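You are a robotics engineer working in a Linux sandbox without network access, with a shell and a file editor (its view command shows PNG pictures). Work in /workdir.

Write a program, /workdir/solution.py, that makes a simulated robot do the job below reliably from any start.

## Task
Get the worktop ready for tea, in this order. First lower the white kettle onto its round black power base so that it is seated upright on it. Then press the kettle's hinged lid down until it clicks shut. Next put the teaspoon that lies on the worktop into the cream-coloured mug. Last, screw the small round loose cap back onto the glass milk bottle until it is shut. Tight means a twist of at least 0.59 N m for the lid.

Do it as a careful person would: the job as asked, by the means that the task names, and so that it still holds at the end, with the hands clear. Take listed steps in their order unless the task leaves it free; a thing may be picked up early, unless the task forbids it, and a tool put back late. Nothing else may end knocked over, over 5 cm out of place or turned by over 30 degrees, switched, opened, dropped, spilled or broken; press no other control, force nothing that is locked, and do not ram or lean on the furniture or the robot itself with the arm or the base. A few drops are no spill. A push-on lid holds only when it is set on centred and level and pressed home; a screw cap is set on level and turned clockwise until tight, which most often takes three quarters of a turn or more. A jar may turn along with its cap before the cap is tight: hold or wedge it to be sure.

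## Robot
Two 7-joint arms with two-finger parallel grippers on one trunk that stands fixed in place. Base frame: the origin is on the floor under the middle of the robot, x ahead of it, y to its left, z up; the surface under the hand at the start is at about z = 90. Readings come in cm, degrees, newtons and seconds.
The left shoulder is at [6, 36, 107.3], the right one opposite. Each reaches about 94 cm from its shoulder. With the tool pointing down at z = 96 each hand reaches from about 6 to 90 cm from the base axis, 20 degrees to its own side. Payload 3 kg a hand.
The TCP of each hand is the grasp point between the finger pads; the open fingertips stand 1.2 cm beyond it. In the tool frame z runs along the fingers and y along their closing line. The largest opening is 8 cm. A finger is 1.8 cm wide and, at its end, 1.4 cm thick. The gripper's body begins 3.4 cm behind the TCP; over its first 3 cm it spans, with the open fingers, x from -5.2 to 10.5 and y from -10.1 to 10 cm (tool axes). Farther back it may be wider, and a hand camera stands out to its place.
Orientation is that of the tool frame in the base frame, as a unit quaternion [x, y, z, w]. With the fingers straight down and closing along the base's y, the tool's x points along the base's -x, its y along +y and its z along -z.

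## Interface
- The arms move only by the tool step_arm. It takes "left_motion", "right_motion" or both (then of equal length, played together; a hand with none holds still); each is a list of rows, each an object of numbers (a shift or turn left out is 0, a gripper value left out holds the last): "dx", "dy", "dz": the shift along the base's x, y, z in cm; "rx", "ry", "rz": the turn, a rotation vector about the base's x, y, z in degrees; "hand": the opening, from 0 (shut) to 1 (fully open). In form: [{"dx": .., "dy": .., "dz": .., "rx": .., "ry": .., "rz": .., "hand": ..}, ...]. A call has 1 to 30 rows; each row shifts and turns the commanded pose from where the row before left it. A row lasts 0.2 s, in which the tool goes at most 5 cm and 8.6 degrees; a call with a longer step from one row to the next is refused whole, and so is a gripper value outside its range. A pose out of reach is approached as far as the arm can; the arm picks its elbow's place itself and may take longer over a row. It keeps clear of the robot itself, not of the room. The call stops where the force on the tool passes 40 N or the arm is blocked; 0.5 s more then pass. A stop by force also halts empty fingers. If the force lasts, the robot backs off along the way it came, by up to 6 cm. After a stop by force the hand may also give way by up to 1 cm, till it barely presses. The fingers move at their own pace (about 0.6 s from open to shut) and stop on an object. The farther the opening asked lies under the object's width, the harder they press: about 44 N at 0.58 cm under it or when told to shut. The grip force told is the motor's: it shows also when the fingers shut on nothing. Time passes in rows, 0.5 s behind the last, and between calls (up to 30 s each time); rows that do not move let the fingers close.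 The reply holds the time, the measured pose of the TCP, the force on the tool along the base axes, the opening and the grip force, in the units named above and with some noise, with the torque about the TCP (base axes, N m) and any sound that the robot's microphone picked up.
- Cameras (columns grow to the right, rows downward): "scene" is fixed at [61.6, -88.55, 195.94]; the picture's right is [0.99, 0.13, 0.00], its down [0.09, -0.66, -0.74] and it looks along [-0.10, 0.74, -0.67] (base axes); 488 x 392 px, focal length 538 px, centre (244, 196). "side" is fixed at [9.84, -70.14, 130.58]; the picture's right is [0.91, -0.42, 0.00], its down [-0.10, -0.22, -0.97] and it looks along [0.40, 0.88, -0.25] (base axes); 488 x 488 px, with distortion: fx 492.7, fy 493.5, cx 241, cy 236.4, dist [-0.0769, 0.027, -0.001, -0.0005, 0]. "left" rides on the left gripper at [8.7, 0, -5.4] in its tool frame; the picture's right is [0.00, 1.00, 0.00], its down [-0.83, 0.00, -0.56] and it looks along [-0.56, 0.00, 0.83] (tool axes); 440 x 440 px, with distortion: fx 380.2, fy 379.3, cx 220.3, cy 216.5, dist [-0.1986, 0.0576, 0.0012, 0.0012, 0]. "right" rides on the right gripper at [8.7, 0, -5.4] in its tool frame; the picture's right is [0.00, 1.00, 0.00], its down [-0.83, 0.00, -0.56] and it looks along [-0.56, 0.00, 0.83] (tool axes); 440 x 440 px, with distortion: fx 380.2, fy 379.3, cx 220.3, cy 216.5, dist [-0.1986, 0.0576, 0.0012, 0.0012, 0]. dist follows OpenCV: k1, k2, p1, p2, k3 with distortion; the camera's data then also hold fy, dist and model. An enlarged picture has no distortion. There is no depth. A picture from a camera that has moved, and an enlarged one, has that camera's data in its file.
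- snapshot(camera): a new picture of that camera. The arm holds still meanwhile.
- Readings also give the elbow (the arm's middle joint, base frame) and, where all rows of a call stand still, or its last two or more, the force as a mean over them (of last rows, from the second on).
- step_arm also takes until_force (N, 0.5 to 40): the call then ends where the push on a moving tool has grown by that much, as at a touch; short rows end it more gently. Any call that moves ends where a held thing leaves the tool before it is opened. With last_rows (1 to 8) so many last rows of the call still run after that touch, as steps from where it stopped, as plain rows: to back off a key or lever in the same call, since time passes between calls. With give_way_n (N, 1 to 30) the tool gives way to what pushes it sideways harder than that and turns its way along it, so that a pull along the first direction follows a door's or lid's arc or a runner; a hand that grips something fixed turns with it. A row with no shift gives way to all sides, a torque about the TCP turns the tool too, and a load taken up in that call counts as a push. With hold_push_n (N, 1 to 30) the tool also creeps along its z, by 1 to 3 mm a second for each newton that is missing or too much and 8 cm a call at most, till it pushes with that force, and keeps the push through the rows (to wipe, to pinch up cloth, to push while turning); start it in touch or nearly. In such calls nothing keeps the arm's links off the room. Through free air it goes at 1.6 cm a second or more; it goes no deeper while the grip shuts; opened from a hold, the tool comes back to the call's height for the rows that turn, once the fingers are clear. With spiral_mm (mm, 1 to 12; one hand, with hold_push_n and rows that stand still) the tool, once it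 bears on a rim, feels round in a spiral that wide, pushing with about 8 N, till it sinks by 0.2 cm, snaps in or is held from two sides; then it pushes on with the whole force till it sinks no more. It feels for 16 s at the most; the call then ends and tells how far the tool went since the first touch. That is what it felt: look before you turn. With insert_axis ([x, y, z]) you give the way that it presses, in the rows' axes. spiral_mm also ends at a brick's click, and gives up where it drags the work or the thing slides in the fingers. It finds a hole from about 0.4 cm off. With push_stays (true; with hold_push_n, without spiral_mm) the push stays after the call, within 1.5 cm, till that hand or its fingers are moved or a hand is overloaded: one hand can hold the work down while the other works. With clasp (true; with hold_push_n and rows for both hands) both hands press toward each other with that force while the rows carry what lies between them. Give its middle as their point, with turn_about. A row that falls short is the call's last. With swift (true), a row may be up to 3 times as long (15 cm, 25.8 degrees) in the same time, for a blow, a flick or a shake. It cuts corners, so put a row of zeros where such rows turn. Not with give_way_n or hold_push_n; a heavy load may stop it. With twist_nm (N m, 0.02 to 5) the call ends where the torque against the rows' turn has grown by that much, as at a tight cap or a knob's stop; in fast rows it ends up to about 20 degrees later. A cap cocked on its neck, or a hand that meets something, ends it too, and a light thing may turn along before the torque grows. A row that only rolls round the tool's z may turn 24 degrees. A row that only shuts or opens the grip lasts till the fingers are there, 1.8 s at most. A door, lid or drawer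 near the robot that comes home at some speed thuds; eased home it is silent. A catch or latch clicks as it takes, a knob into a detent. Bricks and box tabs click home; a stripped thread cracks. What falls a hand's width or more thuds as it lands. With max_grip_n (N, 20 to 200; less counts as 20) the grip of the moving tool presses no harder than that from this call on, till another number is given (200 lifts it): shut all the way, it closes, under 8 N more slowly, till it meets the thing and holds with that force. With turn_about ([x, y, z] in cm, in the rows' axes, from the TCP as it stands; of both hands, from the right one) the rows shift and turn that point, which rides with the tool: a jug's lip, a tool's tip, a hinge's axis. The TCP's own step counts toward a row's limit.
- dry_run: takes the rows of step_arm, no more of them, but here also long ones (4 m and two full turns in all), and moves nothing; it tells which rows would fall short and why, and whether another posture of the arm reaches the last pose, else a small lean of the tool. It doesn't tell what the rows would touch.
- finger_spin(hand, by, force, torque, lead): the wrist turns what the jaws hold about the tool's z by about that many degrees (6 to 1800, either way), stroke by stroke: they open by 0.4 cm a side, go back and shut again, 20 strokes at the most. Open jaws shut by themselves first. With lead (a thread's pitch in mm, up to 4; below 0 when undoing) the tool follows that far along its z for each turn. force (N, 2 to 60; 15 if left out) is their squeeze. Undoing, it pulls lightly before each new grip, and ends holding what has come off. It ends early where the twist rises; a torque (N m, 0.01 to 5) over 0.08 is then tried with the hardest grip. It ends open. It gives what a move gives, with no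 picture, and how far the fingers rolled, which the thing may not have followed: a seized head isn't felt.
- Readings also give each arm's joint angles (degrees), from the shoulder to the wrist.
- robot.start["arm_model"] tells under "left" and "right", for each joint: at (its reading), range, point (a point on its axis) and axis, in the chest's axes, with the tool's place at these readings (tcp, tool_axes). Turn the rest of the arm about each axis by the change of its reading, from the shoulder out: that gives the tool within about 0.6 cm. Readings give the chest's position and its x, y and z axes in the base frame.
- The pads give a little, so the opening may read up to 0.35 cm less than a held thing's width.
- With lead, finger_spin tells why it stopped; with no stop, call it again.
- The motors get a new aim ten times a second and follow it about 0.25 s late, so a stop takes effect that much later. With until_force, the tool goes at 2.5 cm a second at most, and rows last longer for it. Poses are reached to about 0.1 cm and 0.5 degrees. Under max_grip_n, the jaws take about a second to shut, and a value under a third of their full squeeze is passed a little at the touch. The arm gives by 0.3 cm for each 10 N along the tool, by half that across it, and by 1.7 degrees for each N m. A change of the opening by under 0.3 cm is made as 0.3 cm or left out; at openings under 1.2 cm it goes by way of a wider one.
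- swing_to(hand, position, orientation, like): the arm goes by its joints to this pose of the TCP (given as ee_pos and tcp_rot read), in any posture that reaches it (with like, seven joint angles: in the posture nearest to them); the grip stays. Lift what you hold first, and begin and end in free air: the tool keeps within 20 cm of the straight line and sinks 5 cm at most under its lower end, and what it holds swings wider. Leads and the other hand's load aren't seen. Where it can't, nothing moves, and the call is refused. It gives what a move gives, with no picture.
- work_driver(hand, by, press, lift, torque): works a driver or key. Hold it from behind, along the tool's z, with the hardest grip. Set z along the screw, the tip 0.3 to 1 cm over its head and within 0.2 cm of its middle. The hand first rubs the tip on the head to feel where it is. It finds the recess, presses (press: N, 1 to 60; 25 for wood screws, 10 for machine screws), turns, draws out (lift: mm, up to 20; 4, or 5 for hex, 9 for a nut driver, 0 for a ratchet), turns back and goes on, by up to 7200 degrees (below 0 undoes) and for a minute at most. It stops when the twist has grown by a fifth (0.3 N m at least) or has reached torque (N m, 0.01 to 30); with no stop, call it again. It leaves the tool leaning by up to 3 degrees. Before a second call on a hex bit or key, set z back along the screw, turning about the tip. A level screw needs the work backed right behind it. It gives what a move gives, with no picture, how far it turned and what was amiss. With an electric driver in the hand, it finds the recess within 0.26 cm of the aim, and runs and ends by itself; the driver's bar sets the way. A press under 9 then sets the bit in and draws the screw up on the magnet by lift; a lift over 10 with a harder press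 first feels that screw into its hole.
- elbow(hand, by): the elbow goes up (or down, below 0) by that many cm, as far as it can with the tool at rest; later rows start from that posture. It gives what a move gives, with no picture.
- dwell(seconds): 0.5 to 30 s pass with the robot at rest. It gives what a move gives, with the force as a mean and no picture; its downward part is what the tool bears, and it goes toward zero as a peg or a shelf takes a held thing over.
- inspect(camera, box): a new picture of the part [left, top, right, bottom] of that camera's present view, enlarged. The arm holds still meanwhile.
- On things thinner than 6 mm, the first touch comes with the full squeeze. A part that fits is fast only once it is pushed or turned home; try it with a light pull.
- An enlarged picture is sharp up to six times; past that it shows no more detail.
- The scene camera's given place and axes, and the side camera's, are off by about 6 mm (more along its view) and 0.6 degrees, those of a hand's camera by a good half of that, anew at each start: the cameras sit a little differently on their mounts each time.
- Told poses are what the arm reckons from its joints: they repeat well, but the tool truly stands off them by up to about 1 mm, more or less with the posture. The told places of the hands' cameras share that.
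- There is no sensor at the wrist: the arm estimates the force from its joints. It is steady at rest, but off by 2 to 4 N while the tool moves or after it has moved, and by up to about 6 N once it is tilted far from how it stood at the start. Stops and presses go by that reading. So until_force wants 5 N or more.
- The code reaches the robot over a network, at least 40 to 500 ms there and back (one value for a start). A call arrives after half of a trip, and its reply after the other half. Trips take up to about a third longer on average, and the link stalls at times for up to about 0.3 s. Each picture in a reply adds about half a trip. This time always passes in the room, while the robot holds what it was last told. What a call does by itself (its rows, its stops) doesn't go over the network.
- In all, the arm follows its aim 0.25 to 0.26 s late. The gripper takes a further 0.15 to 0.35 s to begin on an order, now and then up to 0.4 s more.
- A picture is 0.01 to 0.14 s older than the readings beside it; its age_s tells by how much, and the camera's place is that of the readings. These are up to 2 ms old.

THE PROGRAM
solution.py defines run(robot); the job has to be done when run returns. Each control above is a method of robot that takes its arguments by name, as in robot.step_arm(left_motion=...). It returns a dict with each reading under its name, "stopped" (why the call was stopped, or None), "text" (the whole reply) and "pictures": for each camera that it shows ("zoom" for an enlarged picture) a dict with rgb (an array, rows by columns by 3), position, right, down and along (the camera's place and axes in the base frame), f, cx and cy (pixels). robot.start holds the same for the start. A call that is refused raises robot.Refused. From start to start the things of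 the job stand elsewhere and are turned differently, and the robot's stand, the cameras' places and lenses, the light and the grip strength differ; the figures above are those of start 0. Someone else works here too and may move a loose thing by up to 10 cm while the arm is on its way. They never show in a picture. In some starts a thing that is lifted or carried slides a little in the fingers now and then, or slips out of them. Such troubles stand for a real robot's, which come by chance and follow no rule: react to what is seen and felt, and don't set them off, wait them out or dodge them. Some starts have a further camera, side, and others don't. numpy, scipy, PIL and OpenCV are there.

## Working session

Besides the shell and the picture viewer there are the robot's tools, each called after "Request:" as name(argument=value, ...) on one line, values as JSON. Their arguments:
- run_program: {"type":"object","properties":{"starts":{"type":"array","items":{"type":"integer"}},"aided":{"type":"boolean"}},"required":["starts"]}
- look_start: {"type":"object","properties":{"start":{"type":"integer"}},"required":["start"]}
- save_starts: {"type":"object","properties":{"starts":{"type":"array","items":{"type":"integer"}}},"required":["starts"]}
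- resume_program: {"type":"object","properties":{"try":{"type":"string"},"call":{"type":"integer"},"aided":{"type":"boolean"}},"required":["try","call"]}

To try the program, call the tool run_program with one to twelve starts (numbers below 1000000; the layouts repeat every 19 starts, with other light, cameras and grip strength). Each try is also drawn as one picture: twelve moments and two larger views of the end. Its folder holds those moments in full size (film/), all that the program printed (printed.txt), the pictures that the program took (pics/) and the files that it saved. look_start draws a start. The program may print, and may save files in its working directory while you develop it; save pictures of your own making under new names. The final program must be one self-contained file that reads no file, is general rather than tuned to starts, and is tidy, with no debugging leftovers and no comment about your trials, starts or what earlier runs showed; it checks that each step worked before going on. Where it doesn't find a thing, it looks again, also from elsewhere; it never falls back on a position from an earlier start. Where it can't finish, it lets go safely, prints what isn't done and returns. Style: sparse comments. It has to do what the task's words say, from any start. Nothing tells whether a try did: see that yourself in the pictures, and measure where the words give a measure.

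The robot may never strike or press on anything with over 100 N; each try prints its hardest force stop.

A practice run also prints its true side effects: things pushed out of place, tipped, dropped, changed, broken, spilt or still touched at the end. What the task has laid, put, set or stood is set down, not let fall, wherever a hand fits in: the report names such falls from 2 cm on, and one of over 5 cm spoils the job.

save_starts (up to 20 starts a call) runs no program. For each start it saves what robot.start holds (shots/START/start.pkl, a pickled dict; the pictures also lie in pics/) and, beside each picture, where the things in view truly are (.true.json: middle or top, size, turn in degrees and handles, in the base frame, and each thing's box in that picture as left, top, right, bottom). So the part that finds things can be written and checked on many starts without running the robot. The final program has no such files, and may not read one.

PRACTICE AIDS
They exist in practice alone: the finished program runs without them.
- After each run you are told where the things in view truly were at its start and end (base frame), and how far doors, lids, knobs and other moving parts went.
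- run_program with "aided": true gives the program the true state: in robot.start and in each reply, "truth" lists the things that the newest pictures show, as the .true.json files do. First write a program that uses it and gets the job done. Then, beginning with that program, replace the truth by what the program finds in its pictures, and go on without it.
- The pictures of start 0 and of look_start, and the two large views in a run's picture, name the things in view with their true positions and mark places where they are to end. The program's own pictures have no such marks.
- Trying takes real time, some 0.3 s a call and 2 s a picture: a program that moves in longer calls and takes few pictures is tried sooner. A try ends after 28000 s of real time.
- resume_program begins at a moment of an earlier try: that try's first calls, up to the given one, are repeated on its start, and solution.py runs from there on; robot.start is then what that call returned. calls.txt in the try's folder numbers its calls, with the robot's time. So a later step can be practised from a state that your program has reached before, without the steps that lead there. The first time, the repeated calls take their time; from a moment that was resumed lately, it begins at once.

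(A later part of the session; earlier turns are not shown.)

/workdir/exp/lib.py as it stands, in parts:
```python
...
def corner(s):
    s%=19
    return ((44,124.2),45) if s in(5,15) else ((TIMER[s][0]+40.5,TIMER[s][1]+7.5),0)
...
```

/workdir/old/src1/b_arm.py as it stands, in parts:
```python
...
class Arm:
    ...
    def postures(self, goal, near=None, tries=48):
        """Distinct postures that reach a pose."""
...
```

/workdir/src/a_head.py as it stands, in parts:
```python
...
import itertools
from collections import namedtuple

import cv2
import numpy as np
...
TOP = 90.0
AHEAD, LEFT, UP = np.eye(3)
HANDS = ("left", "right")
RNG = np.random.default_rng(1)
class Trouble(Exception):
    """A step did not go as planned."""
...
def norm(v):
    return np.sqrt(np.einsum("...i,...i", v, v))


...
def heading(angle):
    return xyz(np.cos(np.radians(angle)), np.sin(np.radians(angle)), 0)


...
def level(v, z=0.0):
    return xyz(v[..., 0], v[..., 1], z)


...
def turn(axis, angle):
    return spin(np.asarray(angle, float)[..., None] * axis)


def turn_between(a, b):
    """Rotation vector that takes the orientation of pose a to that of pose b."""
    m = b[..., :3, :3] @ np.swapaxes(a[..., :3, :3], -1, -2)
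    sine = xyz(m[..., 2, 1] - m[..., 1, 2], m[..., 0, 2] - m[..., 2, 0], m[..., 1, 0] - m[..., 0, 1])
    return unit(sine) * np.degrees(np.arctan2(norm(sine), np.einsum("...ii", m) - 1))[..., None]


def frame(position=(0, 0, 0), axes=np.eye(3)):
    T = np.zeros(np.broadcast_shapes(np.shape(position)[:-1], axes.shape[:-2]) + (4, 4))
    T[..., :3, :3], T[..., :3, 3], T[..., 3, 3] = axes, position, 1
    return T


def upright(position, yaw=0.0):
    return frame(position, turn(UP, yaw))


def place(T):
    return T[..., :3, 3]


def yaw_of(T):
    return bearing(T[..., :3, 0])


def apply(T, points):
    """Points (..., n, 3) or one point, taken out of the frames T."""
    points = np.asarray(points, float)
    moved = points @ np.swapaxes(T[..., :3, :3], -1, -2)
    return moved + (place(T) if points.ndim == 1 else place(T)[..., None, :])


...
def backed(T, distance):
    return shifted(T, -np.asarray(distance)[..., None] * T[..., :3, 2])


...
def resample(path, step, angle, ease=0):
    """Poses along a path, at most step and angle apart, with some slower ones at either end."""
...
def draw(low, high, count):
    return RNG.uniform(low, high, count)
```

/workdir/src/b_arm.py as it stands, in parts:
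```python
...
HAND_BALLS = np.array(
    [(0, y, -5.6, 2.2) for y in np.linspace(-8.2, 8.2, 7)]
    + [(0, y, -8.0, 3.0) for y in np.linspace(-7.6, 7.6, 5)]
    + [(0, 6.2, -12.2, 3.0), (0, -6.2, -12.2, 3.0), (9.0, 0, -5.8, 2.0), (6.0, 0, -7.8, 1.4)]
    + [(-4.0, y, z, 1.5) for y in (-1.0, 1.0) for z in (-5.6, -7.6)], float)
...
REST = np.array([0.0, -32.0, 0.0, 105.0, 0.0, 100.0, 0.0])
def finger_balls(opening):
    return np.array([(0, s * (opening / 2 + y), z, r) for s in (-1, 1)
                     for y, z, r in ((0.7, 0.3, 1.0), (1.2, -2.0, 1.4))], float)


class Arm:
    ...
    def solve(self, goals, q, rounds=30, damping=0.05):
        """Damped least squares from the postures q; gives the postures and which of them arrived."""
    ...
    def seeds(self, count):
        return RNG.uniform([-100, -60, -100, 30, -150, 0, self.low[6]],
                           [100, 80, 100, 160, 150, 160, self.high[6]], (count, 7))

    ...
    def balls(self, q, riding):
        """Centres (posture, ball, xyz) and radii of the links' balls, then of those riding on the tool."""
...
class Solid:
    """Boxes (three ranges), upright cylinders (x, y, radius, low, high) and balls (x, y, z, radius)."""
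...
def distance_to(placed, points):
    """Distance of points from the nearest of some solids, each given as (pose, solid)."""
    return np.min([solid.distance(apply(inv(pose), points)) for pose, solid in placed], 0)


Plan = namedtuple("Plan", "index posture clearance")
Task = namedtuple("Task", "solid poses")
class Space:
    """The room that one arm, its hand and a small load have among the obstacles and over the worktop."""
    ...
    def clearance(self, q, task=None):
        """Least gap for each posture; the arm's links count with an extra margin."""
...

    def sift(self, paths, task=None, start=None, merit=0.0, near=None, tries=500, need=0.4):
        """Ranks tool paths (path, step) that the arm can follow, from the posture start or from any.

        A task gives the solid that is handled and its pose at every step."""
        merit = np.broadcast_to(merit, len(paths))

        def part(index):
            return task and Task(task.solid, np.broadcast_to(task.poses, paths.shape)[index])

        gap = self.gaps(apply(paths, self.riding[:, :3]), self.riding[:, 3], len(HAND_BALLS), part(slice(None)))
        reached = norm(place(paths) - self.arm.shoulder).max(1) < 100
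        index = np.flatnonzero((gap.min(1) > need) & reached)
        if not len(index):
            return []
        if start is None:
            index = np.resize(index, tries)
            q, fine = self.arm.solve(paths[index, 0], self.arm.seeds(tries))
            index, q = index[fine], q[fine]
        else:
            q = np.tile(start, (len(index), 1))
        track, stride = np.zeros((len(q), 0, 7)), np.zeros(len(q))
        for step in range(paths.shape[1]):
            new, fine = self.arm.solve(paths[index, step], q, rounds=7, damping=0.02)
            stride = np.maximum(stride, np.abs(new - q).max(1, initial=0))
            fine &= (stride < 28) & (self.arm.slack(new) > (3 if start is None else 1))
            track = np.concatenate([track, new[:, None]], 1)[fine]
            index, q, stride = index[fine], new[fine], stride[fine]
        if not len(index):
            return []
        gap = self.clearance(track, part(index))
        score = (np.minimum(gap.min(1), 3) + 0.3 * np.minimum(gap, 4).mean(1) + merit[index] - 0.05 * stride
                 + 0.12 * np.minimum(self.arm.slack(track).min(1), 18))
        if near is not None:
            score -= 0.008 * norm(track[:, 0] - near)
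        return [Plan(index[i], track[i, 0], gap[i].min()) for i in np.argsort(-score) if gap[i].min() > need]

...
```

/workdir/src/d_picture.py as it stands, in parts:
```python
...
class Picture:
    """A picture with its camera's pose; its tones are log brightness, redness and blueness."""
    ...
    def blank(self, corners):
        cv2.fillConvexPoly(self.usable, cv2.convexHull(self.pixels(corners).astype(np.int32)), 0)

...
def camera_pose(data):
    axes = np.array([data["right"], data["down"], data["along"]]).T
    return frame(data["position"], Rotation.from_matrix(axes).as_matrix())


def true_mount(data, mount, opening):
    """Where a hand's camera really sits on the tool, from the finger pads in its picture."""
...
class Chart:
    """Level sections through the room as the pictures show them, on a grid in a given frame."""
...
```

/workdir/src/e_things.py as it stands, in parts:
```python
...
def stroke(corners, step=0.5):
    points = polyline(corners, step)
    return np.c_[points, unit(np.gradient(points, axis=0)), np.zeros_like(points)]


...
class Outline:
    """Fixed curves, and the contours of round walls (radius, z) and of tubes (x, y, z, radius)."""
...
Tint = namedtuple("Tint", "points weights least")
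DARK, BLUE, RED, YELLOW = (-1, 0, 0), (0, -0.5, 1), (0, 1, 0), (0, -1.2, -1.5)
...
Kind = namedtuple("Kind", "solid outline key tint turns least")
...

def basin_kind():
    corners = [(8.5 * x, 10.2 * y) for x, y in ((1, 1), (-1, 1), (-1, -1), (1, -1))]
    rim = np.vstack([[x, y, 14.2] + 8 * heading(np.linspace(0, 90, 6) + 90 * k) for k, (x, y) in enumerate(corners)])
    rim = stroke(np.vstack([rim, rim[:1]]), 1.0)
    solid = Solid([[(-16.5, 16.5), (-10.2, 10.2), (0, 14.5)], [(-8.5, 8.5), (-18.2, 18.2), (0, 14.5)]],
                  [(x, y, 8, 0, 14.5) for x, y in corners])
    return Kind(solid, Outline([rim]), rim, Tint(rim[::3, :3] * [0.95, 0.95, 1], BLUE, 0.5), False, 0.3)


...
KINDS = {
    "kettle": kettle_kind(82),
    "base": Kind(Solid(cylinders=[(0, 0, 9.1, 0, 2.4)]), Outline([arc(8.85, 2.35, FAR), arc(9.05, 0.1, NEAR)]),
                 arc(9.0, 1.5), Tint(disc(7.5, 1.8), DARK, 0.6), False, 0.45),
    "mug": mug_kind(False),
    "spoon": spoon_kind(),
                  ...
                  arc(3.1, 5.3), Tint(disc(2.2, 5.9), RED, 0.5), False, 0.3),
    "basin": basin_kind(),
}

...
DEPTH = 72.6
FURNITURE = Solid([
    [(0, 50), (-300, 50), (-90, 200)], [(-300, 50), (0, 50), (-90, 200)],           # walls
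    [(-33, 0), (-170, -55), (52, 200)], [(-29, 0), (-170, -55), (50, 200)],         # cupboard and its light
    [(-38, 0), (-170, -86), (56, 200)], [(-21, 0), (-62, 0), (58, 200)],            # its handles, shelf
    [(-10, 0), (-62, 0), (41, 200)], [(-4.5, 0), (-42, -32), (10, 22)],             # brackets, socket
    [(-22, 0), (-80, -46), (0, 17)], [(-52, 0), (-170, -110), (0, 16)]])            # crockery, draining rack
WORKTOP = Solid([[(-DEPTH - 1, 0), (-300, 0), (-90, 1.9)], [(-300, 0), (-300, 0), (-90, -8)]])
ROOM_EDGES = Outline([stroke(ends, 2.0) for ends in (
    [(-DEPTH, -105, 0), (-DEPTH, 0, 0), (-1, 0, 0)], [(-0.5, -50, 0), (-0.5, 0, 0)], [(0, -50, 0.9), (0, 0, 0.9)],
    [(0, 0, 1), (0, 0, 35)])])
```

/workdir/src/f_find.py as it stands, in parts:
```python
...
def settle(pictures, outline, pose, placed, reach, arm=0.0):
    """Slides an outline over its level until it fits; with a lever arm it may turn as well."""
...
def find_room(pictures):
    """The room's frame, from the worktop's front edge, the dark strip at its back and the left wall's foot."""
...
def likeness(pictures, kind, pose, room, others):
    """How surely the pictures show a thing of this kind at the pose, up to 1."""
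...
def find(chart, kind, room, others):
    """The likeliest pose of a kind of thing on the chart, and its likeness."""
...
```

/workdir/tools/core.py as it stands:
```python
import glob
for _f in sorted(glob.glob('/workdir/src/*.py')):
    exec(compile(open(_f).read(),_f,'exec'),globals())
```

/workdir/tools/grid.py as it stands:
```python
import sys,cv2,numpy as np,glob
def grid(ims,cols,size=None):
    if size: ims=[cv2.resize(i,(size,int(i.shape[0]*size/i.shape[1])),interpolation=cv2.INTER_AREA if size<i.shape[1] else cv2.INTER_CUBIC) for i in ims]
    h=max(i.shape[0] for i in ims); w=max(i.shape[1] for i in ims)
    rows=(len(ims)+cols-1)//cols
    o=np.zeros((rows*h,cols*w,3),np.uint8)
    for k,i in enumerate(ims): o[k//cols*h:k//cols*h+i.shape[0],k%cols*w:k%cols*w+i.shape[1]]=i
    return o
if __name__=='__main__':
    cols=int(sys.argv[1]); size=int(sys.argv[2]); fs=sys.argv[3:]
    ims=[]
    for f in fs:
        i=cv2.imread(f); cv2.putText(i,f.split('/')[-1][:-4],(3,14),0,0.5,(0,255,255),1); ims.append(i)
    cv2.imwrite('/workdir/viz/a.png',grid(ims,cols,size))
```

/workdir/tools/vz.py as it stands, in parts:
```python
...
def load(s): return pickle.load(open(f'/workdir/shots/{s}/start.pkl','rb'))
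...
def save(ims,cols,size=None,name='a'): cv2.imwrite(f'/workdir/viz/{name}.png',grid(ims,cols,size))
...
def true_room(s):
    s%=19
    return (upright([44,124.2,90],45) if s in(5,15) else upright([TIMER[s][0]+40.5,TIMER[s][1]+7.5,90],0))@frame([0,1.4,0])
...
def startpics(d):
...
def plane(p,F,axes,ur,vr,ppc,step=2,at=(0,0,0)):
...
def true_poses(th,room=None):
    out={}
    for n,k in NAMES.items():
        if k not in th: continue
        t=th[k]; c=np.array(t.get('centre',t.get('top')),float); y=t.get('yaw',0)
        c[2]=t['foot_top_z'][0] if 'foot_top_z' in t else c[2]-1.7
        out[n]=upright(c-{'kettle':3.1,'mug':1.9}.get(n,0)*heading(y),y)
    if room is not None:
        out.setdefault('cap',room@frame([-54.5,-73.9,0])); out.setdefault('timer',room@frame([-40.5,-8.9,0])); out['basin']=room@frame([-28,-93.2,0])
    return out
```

```bash
cd /workdir; cat > src/c_rig.py <<'E'


# ---------------------------------------------------------------- the robot

def partner(hand):
    return HANDS[1 - HANDS.index(hand)]


class Rig:
    """The robot's controls, in poses and postures."""

    def __init__(self, robot):
        self.robot, self.read, self.sounds = robot, dict(robot.start), []
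        self.arms, self.mounts = {}, {}
        for hand in HANDS:
            data = self.read["pictures"][hand]
            self.arms[hand] = Arm(self.read["arm_model"][hand], np.array(self.read["chest position"]), hand == "left")
            self.mounts[hand] = true_mount(data, inv(self.pose(hand)) @ camera_pose(data), self.opening(hand))

    def call(self, name, **arguments):
        try:
            reply = getattr(self.robot, name)(**arguments)
        except self.robot.Refused as refusal:
            raise Trouble(f"{name} was refused: {refusal}") from refusal
        self.read.update(reply)
        self.sounds.append(str(reply.get("heard", "")))
        return reply

    def pose(self, hand):
        return frame(self.read[hand + "_ee_pos"], Rotation.from_quat(self.read[hand + "_tcp_rot"]).as_matrix())

    def joints(self, hand):
        return np.array(self.read[hand + "_joint angles"], float)

    def opening(self, hand):
        return self.read[hand + "_gripper_width"]

    def snapshot(self, hand):
        tool = self.pose(hand)
        picture = Picture(self.call("snapshot", camera=hand)["pictures"][hand], tool @ self.mounts[hand])
        for side in (-1, 1):
            picture.blank(apply(tool, (FINGER_HULL + [0, self.opening(hand) / 2, 0]) * [1, side, 1]))
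        return picture

    def rows(self, hand, rows, **options):
        return self.call("step_arm", **{hand + "_motion": rows}, **options)

    def grip(self, hand, opening, limit=200):
        self.rows(hand, [{"hand": float(np.clip(opening / 8, 0, 1))}, {}, {}], max_grip_n=limit)
        return self.opening(hand)

    def glide(self, hand, path, step=3.0, angle=7.0, ease=0, **options):
        """Takes the tool along a path of poses; tells why it was stopped, if it was."""
        def rows_for(poses, slow):
            return np.concatenate([poses[:1], resample(poses, step, angle, slow)])

        path = rows_for(np.concatenate([self.pose(hand)[None], path.reshape(-1, 4, 4)]), 0)
        marks = np.linspace(0, len(path) - 1, -(-len(path) // (28 - ease)) + 1).astype(int)
        for a, b in itertools.pairwise(marks):
            poses = rows_for(path[a:b + 1], ease)
            changes = np.c_[np.diff(place(poses), axis=0), turn_between(poses[:-1], poses[1:])].round(4)
            rows = [dict(zip(("dx", "dy", "dz", "rx", "ry", "rz"), row)) for row in changes.tolist()]
            stopped = self.rows(hand, rows, **options)["stopped"]
            if stopped:
                return stopped
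        return None

    def move(self, hand, path, *pace, **options):
        stopped = self.glide(hand, path, *pace, **options)
        if stopped or norm(place(self.pose(hand)) - place(path.reshape(-1, 4, 4)[-1])) > 1.5:
            raise Trouble(f"the {hand} hand did not get where it should: {stopped}")

    def travel(self, hand, route):
        """Follows a route of postures in swings that each keep near their straight line."""
        arm = self.arms[hand]

        def straight(tips):
            return (norm(tips - np.linspace(tips[0], tips[-1], len(tips))).max() < 9
                    and tips[:, 2].min() > tips[[0, -1], 2].min() - 3)

        for a, b in itertools.pairwise(route):
            for count in itertools.count(int(np.abs(b - a).max() // 100) + 1):
                q = np.linspace(a, b, 8 * count + 1)
                if all(straight(place(arm.pose(q[8 * k:8 * k + 9]))) for k in range(count)):
                    break
            for stop, goal in zip(q[8::8], arm.pose(q[8::8])):
                reply = self.call("swing_to", hand=hand, position=place(goal).tolist(), like=stop.tolist(),
                                  orientation=Rotation.from_matrix(goal[:3, :3]).as_quat().tolist())
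                if reply["stopped"] or np.abs(self.joints(hand) - stop).max() > 15:
                    raise Trouble(f"the {hand} arm left its way: {reply['stopped']}")
E
cat > /tmp/v.py <<'E'
import sys; sys.path.insert(0,'/workdir/tools')
from vz import *
ims=[]
for s in (0,2,9,5,12,17):
    d=load(s); P=startpics(d); R=true_room(s)
    ims.append(plane(P[1] if s not in (5,) else P[0],R,(0,1),(-52,-16),(-58,-26),14,step=4,at=(0,0,1.7)))
save(ims,3)
E
python3 /tmp/v.py
```

```text
(no output)
```

View /workdir/viz/a.png

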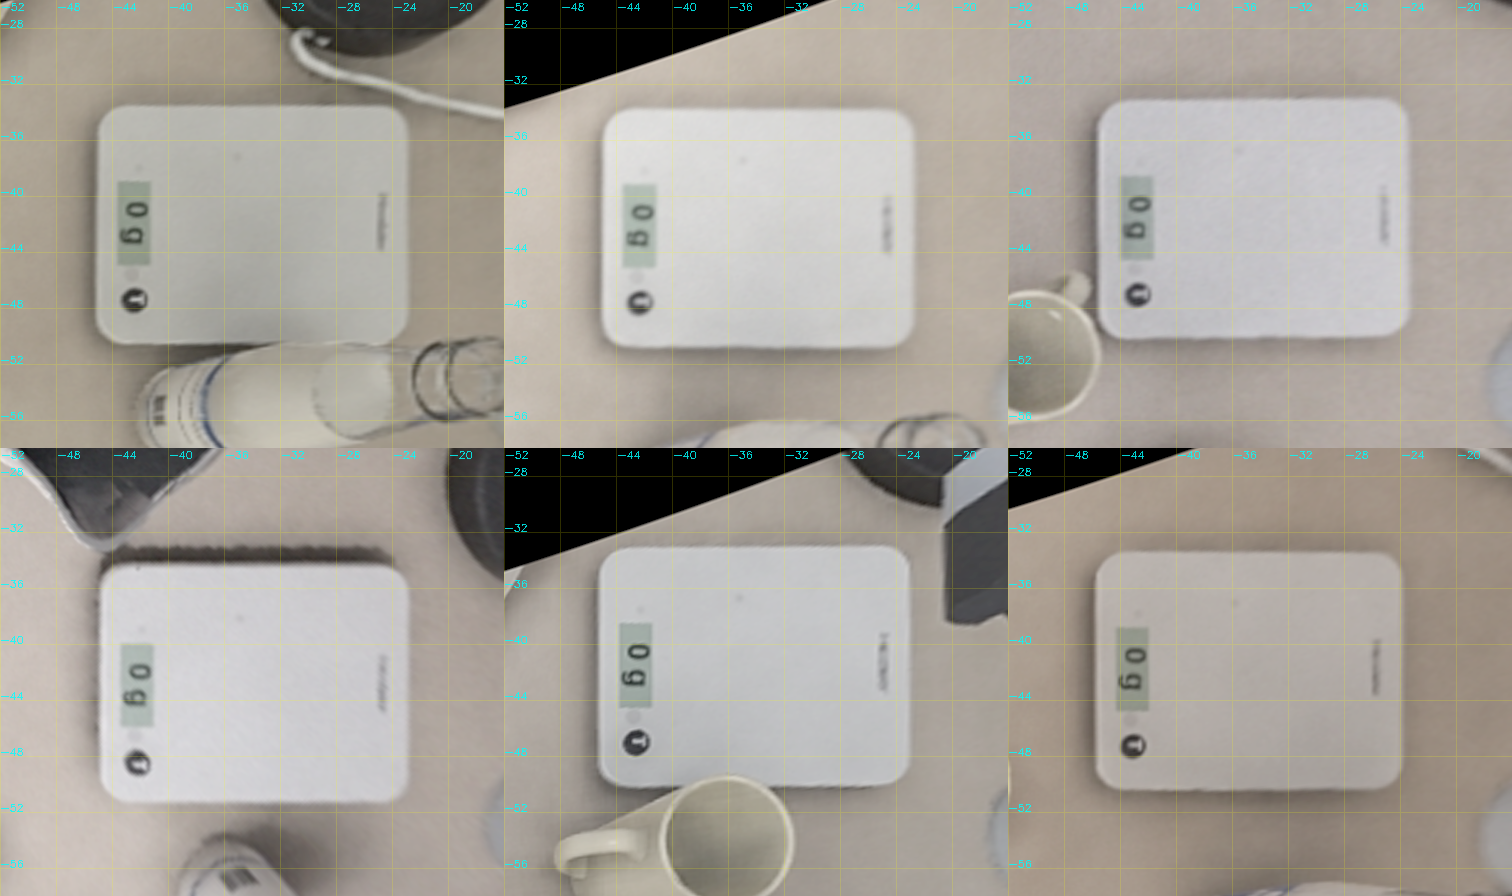

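```bash
cd /workdir; python3 - <<'E'
import re
s=open('src/e_things.py').read()
a=s.index('def basin_kind'); b=s.index('KNOB = ')
s=s[:a]+'''def slab_kind(x, y, radius, height, weights, least):
    """A thing with a rounded oblong top, whose corners have their centres at x and y."""
    corners = np.array([(x, y, height), (-x, y, height), (-x, -y, height), (x, -y, height)])
    rim = np.vstack([corner + radius * heading(np.linspace(0, 90, 6) + 90 * k) for k, corner in enumerate(corners)])
    rim = stroke(np.vstack([rim, rim[:1]]), 1.0)
    solid = Solid([[(-x - a, x + a), (-y - b, y + b), (0, height + 0.3)] for a, b in ((radius, 0), (0, radius))],
                  [(*corner[:2], radius, 0, height + 0.3) for corner in corners])
    return Kind(solid, Outline([rim]), rim, Tint(rim[::3, :3] * [0.92, 0.92, 1], weights, least), False, 0.3)


'''+s[b:]
s=s.replace('''    "basin": basin_kind(),
''','''    "basin": slab_kind(8.5, 10.2, 8.0, 14.2, BLUE, 0.5),
    "scale": slab_kind(8.9, 6.3, 2.2, 1.7, BLUE, 0.06),
''')
open('src/e_things.py','w').write(s)
s=open('tools/vz.py').read()
s=s.replace("out['basin']=room@frame([-28,-93.2,0])","out['basin']=room@frame([-28,-93.2,0]); out['scale']=room@frame([-34.3,-41.9,0])")
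open('tools/vz.py','w').write(s)
E
cat > src/g_kitchen.py <<'E'


# ---------------------------------------------------------------- going about in the kitchen

POST = (-13, 0, 7, 0, 165)
UNSEEN = Solid([[(-DEPTH - 6, 0), (-300, 0), (0, 33)]])
SURVEY = [(-56, -18, 0), (-18, -20, 0), (-58, -50, 0), (-36, -58, 0), (-58, -80, 0)]


class Kitchen:
    """What is known of the room and its things, and how the arms move and look about in it."""

    def __init__(self, rig):
        self.rig, self.kinds, self.at = rig, dict(KINDS), {}
        pictures = [rig.snapshot(hand) for hand in HANDS]
        self.room = settle(pictures, ROOM_EDGES, find_room(pictures), [], 2.4, 60)

    def placed(self, *without):
        return [(pose, self.kinds[name].solid) for name, pose in self.at.items() if name not in without]

    def fixed(self, *without):
        return [(self.room, FURNITURE)] + self.placed(*without)

    def space(self, hand, *without, opening=None, load=(), beside=None, extra=()):
        """Room for a hand, with some things left out and the other arm as it stands or in the posture beside."""
        other = partner(hand)
        posture = self.rig.joints(other) if beside is None else beside
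        centres, radii = self.rig.arms[other].balls(posture[None], np.vstack([HAND_BALLS, finger_balls(8)]))
        robot = Solid(cylinders=[POST], balls=np.c_[centres[0], radii + 1])
        return Space(self.rig.arms[hand], [*self.fixed(*without), (np.eye(4), robot), *extra], (self.room, WORKTOP),
                     self.rig.opening(hand) if opening is None else opening, load)

    def hands_for(self, point):
        return sorted(HANDS, key=lambda hand: norm(self.rig.arms[hand].shoulder - point))

    def reach(self, hand, plans, space=None):
        """Takes the arm to the posture of the first plan to which there is a way; gives that plan."""
        space = space or self.space(hand)
        for plan in plans[:4]:
            route = space.route(self.rig.joints(hand), plan.posture)
            if route:
                self.rig.travel(hand, route)
                return plan
        raise Trouble(f"there is no free way for the {hand} arm")

    def park(self, *hands):
        for hand in hands:
            postures = REST + np.outer([40, 25, 10, 0], np.eye(7)[0]) * (1 if hand == "left" else -1)
            best = postures[np.argmax(np.minimum(self.space(hand).clearance(postures), 5))]
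            if np.abs(self.rig.joints(hand) - best).max() > 8:
                self.reach(hand, [Plan(0, best, 0)])

    def viewpoints(self, hand, point, distance, space, steep=(55, 88), merit=None):
        """Postures in which the hand's camera has a free view of a point."""
        n = 400
        pitch = draw(*steep, n)
        axes = turn(UP, draw(0, 360, n)) @ turn(LEFT, 90 + pitch) @ turn(UP, draw(0, 360, n))
        eyes = backed(frame(point, axes), distance * draw(0.9, 1.2, n))
        sight = point + np.linspace(0.3, 1, 14)[:, None, None] * (place(eyes) - point)
        blocks = [item for item in space.obstacles if item[1] is not UNSEEN and norm(place(item[0]) - point) > 1]
        merit = 0.4 * np.minimum(distance_to(blocks, sight).min(0), 8) + 0.02 * pitch
        return space.sift((eyes @ inv(self.rig.mounts[hand]))[:, None], merit=merit, near=self.rig.joints(hand),
                          need=2.5, thrift=0.025)

    def view(self, hand, point, distance, space=None, **options):
        space = space or self.space(hand)
        self.reach(hand, self.viewpoints(hand, point, distance, space, **options), space)
        return self.rig.snapshot(hand)

    def recognise(self, chart, name):
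        pose, score = find(chart, self.kinds[name], self.room, self.placed(name))
        if score >= self.kinds[name].least:
            self.at[name] = pose
        return score >= self.kinds[name].least

    def survey(self, *names):
        """Looks over the whole worktop from high up, and again from elsewhere for what is missing."""
        if self.at:
            self.park(*HANDS)
        for name in names:
            self.at.pop(name, None)
        pictures = []
        for spread in (0, 6, 10):
            for point in apply(self.room, SURVEY + level(RNG.normal(0, spread, (len(SURVEY), 3)))):
                hand = self.hands_for(point)[0]
                with suppress(Trouble):
                    pictures.append(self.view(hand, point, 52, self.space(hand, extra=[(self.room, UNSEEN)])))
            self.room = settle(pictures, ROOM_EDGES, self.room, [], 1.6, 60)
            chart = Chart(pictures, self.room, (-DEPTH - 8, 6), (-125, 6), 4)
            missing = [name for name in names if name not in self.at and not self.recognise(chart, name)]
            if not missing:
                break
        self.park(*HANDS)
        return missing

    def locate(self, hand, name):
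        """Finds a thing anew from close by."""
        if name not in self.at:
            raise Trouble(f"the {name} is not to be found")
        height = self.kinds[name].key[:, 2].mean()
        spot = upright(level(place(self.at[name]), TOP), yaw_of(self.room))
        pictures = []
        for distance in (24, 32, 40):
            pictures.append(self.view(hand, place(spot) + 0.5 * height * UP, distance + 0.8 * height))
            if self.recognise(Chart(pictures, spot, (-22, 22), (-22, 22), 5), name):
                return
        raise Trouble(f"the {name} is no longer where it was")

    def confirm(self, hand, name):
        """Checks from where the hand is that a thing still stands in its place, and measures it once more."""
        pictures, kind, others = [self.rig.snapshot(hand)], self.kinds[name], self.placed(name)
        pose = fit(pictures, kind, self.at[name], others, 0.8)
        if likeness(pictures, kind, pose, self.room, others) < 0.8 * kind.least:
            raise Trouble(f"the {name} is no longer where it was")
        self.at[name] = pose
        return pose
E
python3 - <<'E'
s=open('/workdir/src/a_head.py').read()
s=s.replace("from collections import namedtuple\n","from collections import namedtuple\nfrom contextlib import suppress\n")
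open('/workdir/src/a_head.py','w').write(s)
s=open('/workdir/src/b_arm.py').read()
s=s.replace("near=None, tries=500, need=0.4):","near=None, tries=600, need=0.4, thrift=0.008):")
s=s.replace("score -= 0.008 * norm","score -= thrift * norm")
s=s.replace('''            index = np.resize(index, tries)
            q, fine = self.arm.solve(paths[index, 0], self.arm.seeds(tries))
''','''            index, q = RNG.permutation(np.resize(index, tries)), self.arm.seeds(tries)
            if near is not None:
                q[::3] = near + RNG.normal(0, 12, q[::3].shape)
            q, fine = self.arm.solve(paths[index, 0], q)
''')
s=s.replace('Plan = namedtuple("Plan", "index posture clearance")','Plan = namedtuple("Plan", "index posture score")')
s=s.replace("Plan(index[i], track[i, 0], gap[i].min())","Plan(index[i], track[i, 0], score[i])")
open('/workdir/src/b_arm.py','w').write(s)
E
```

```text
(no output)
```

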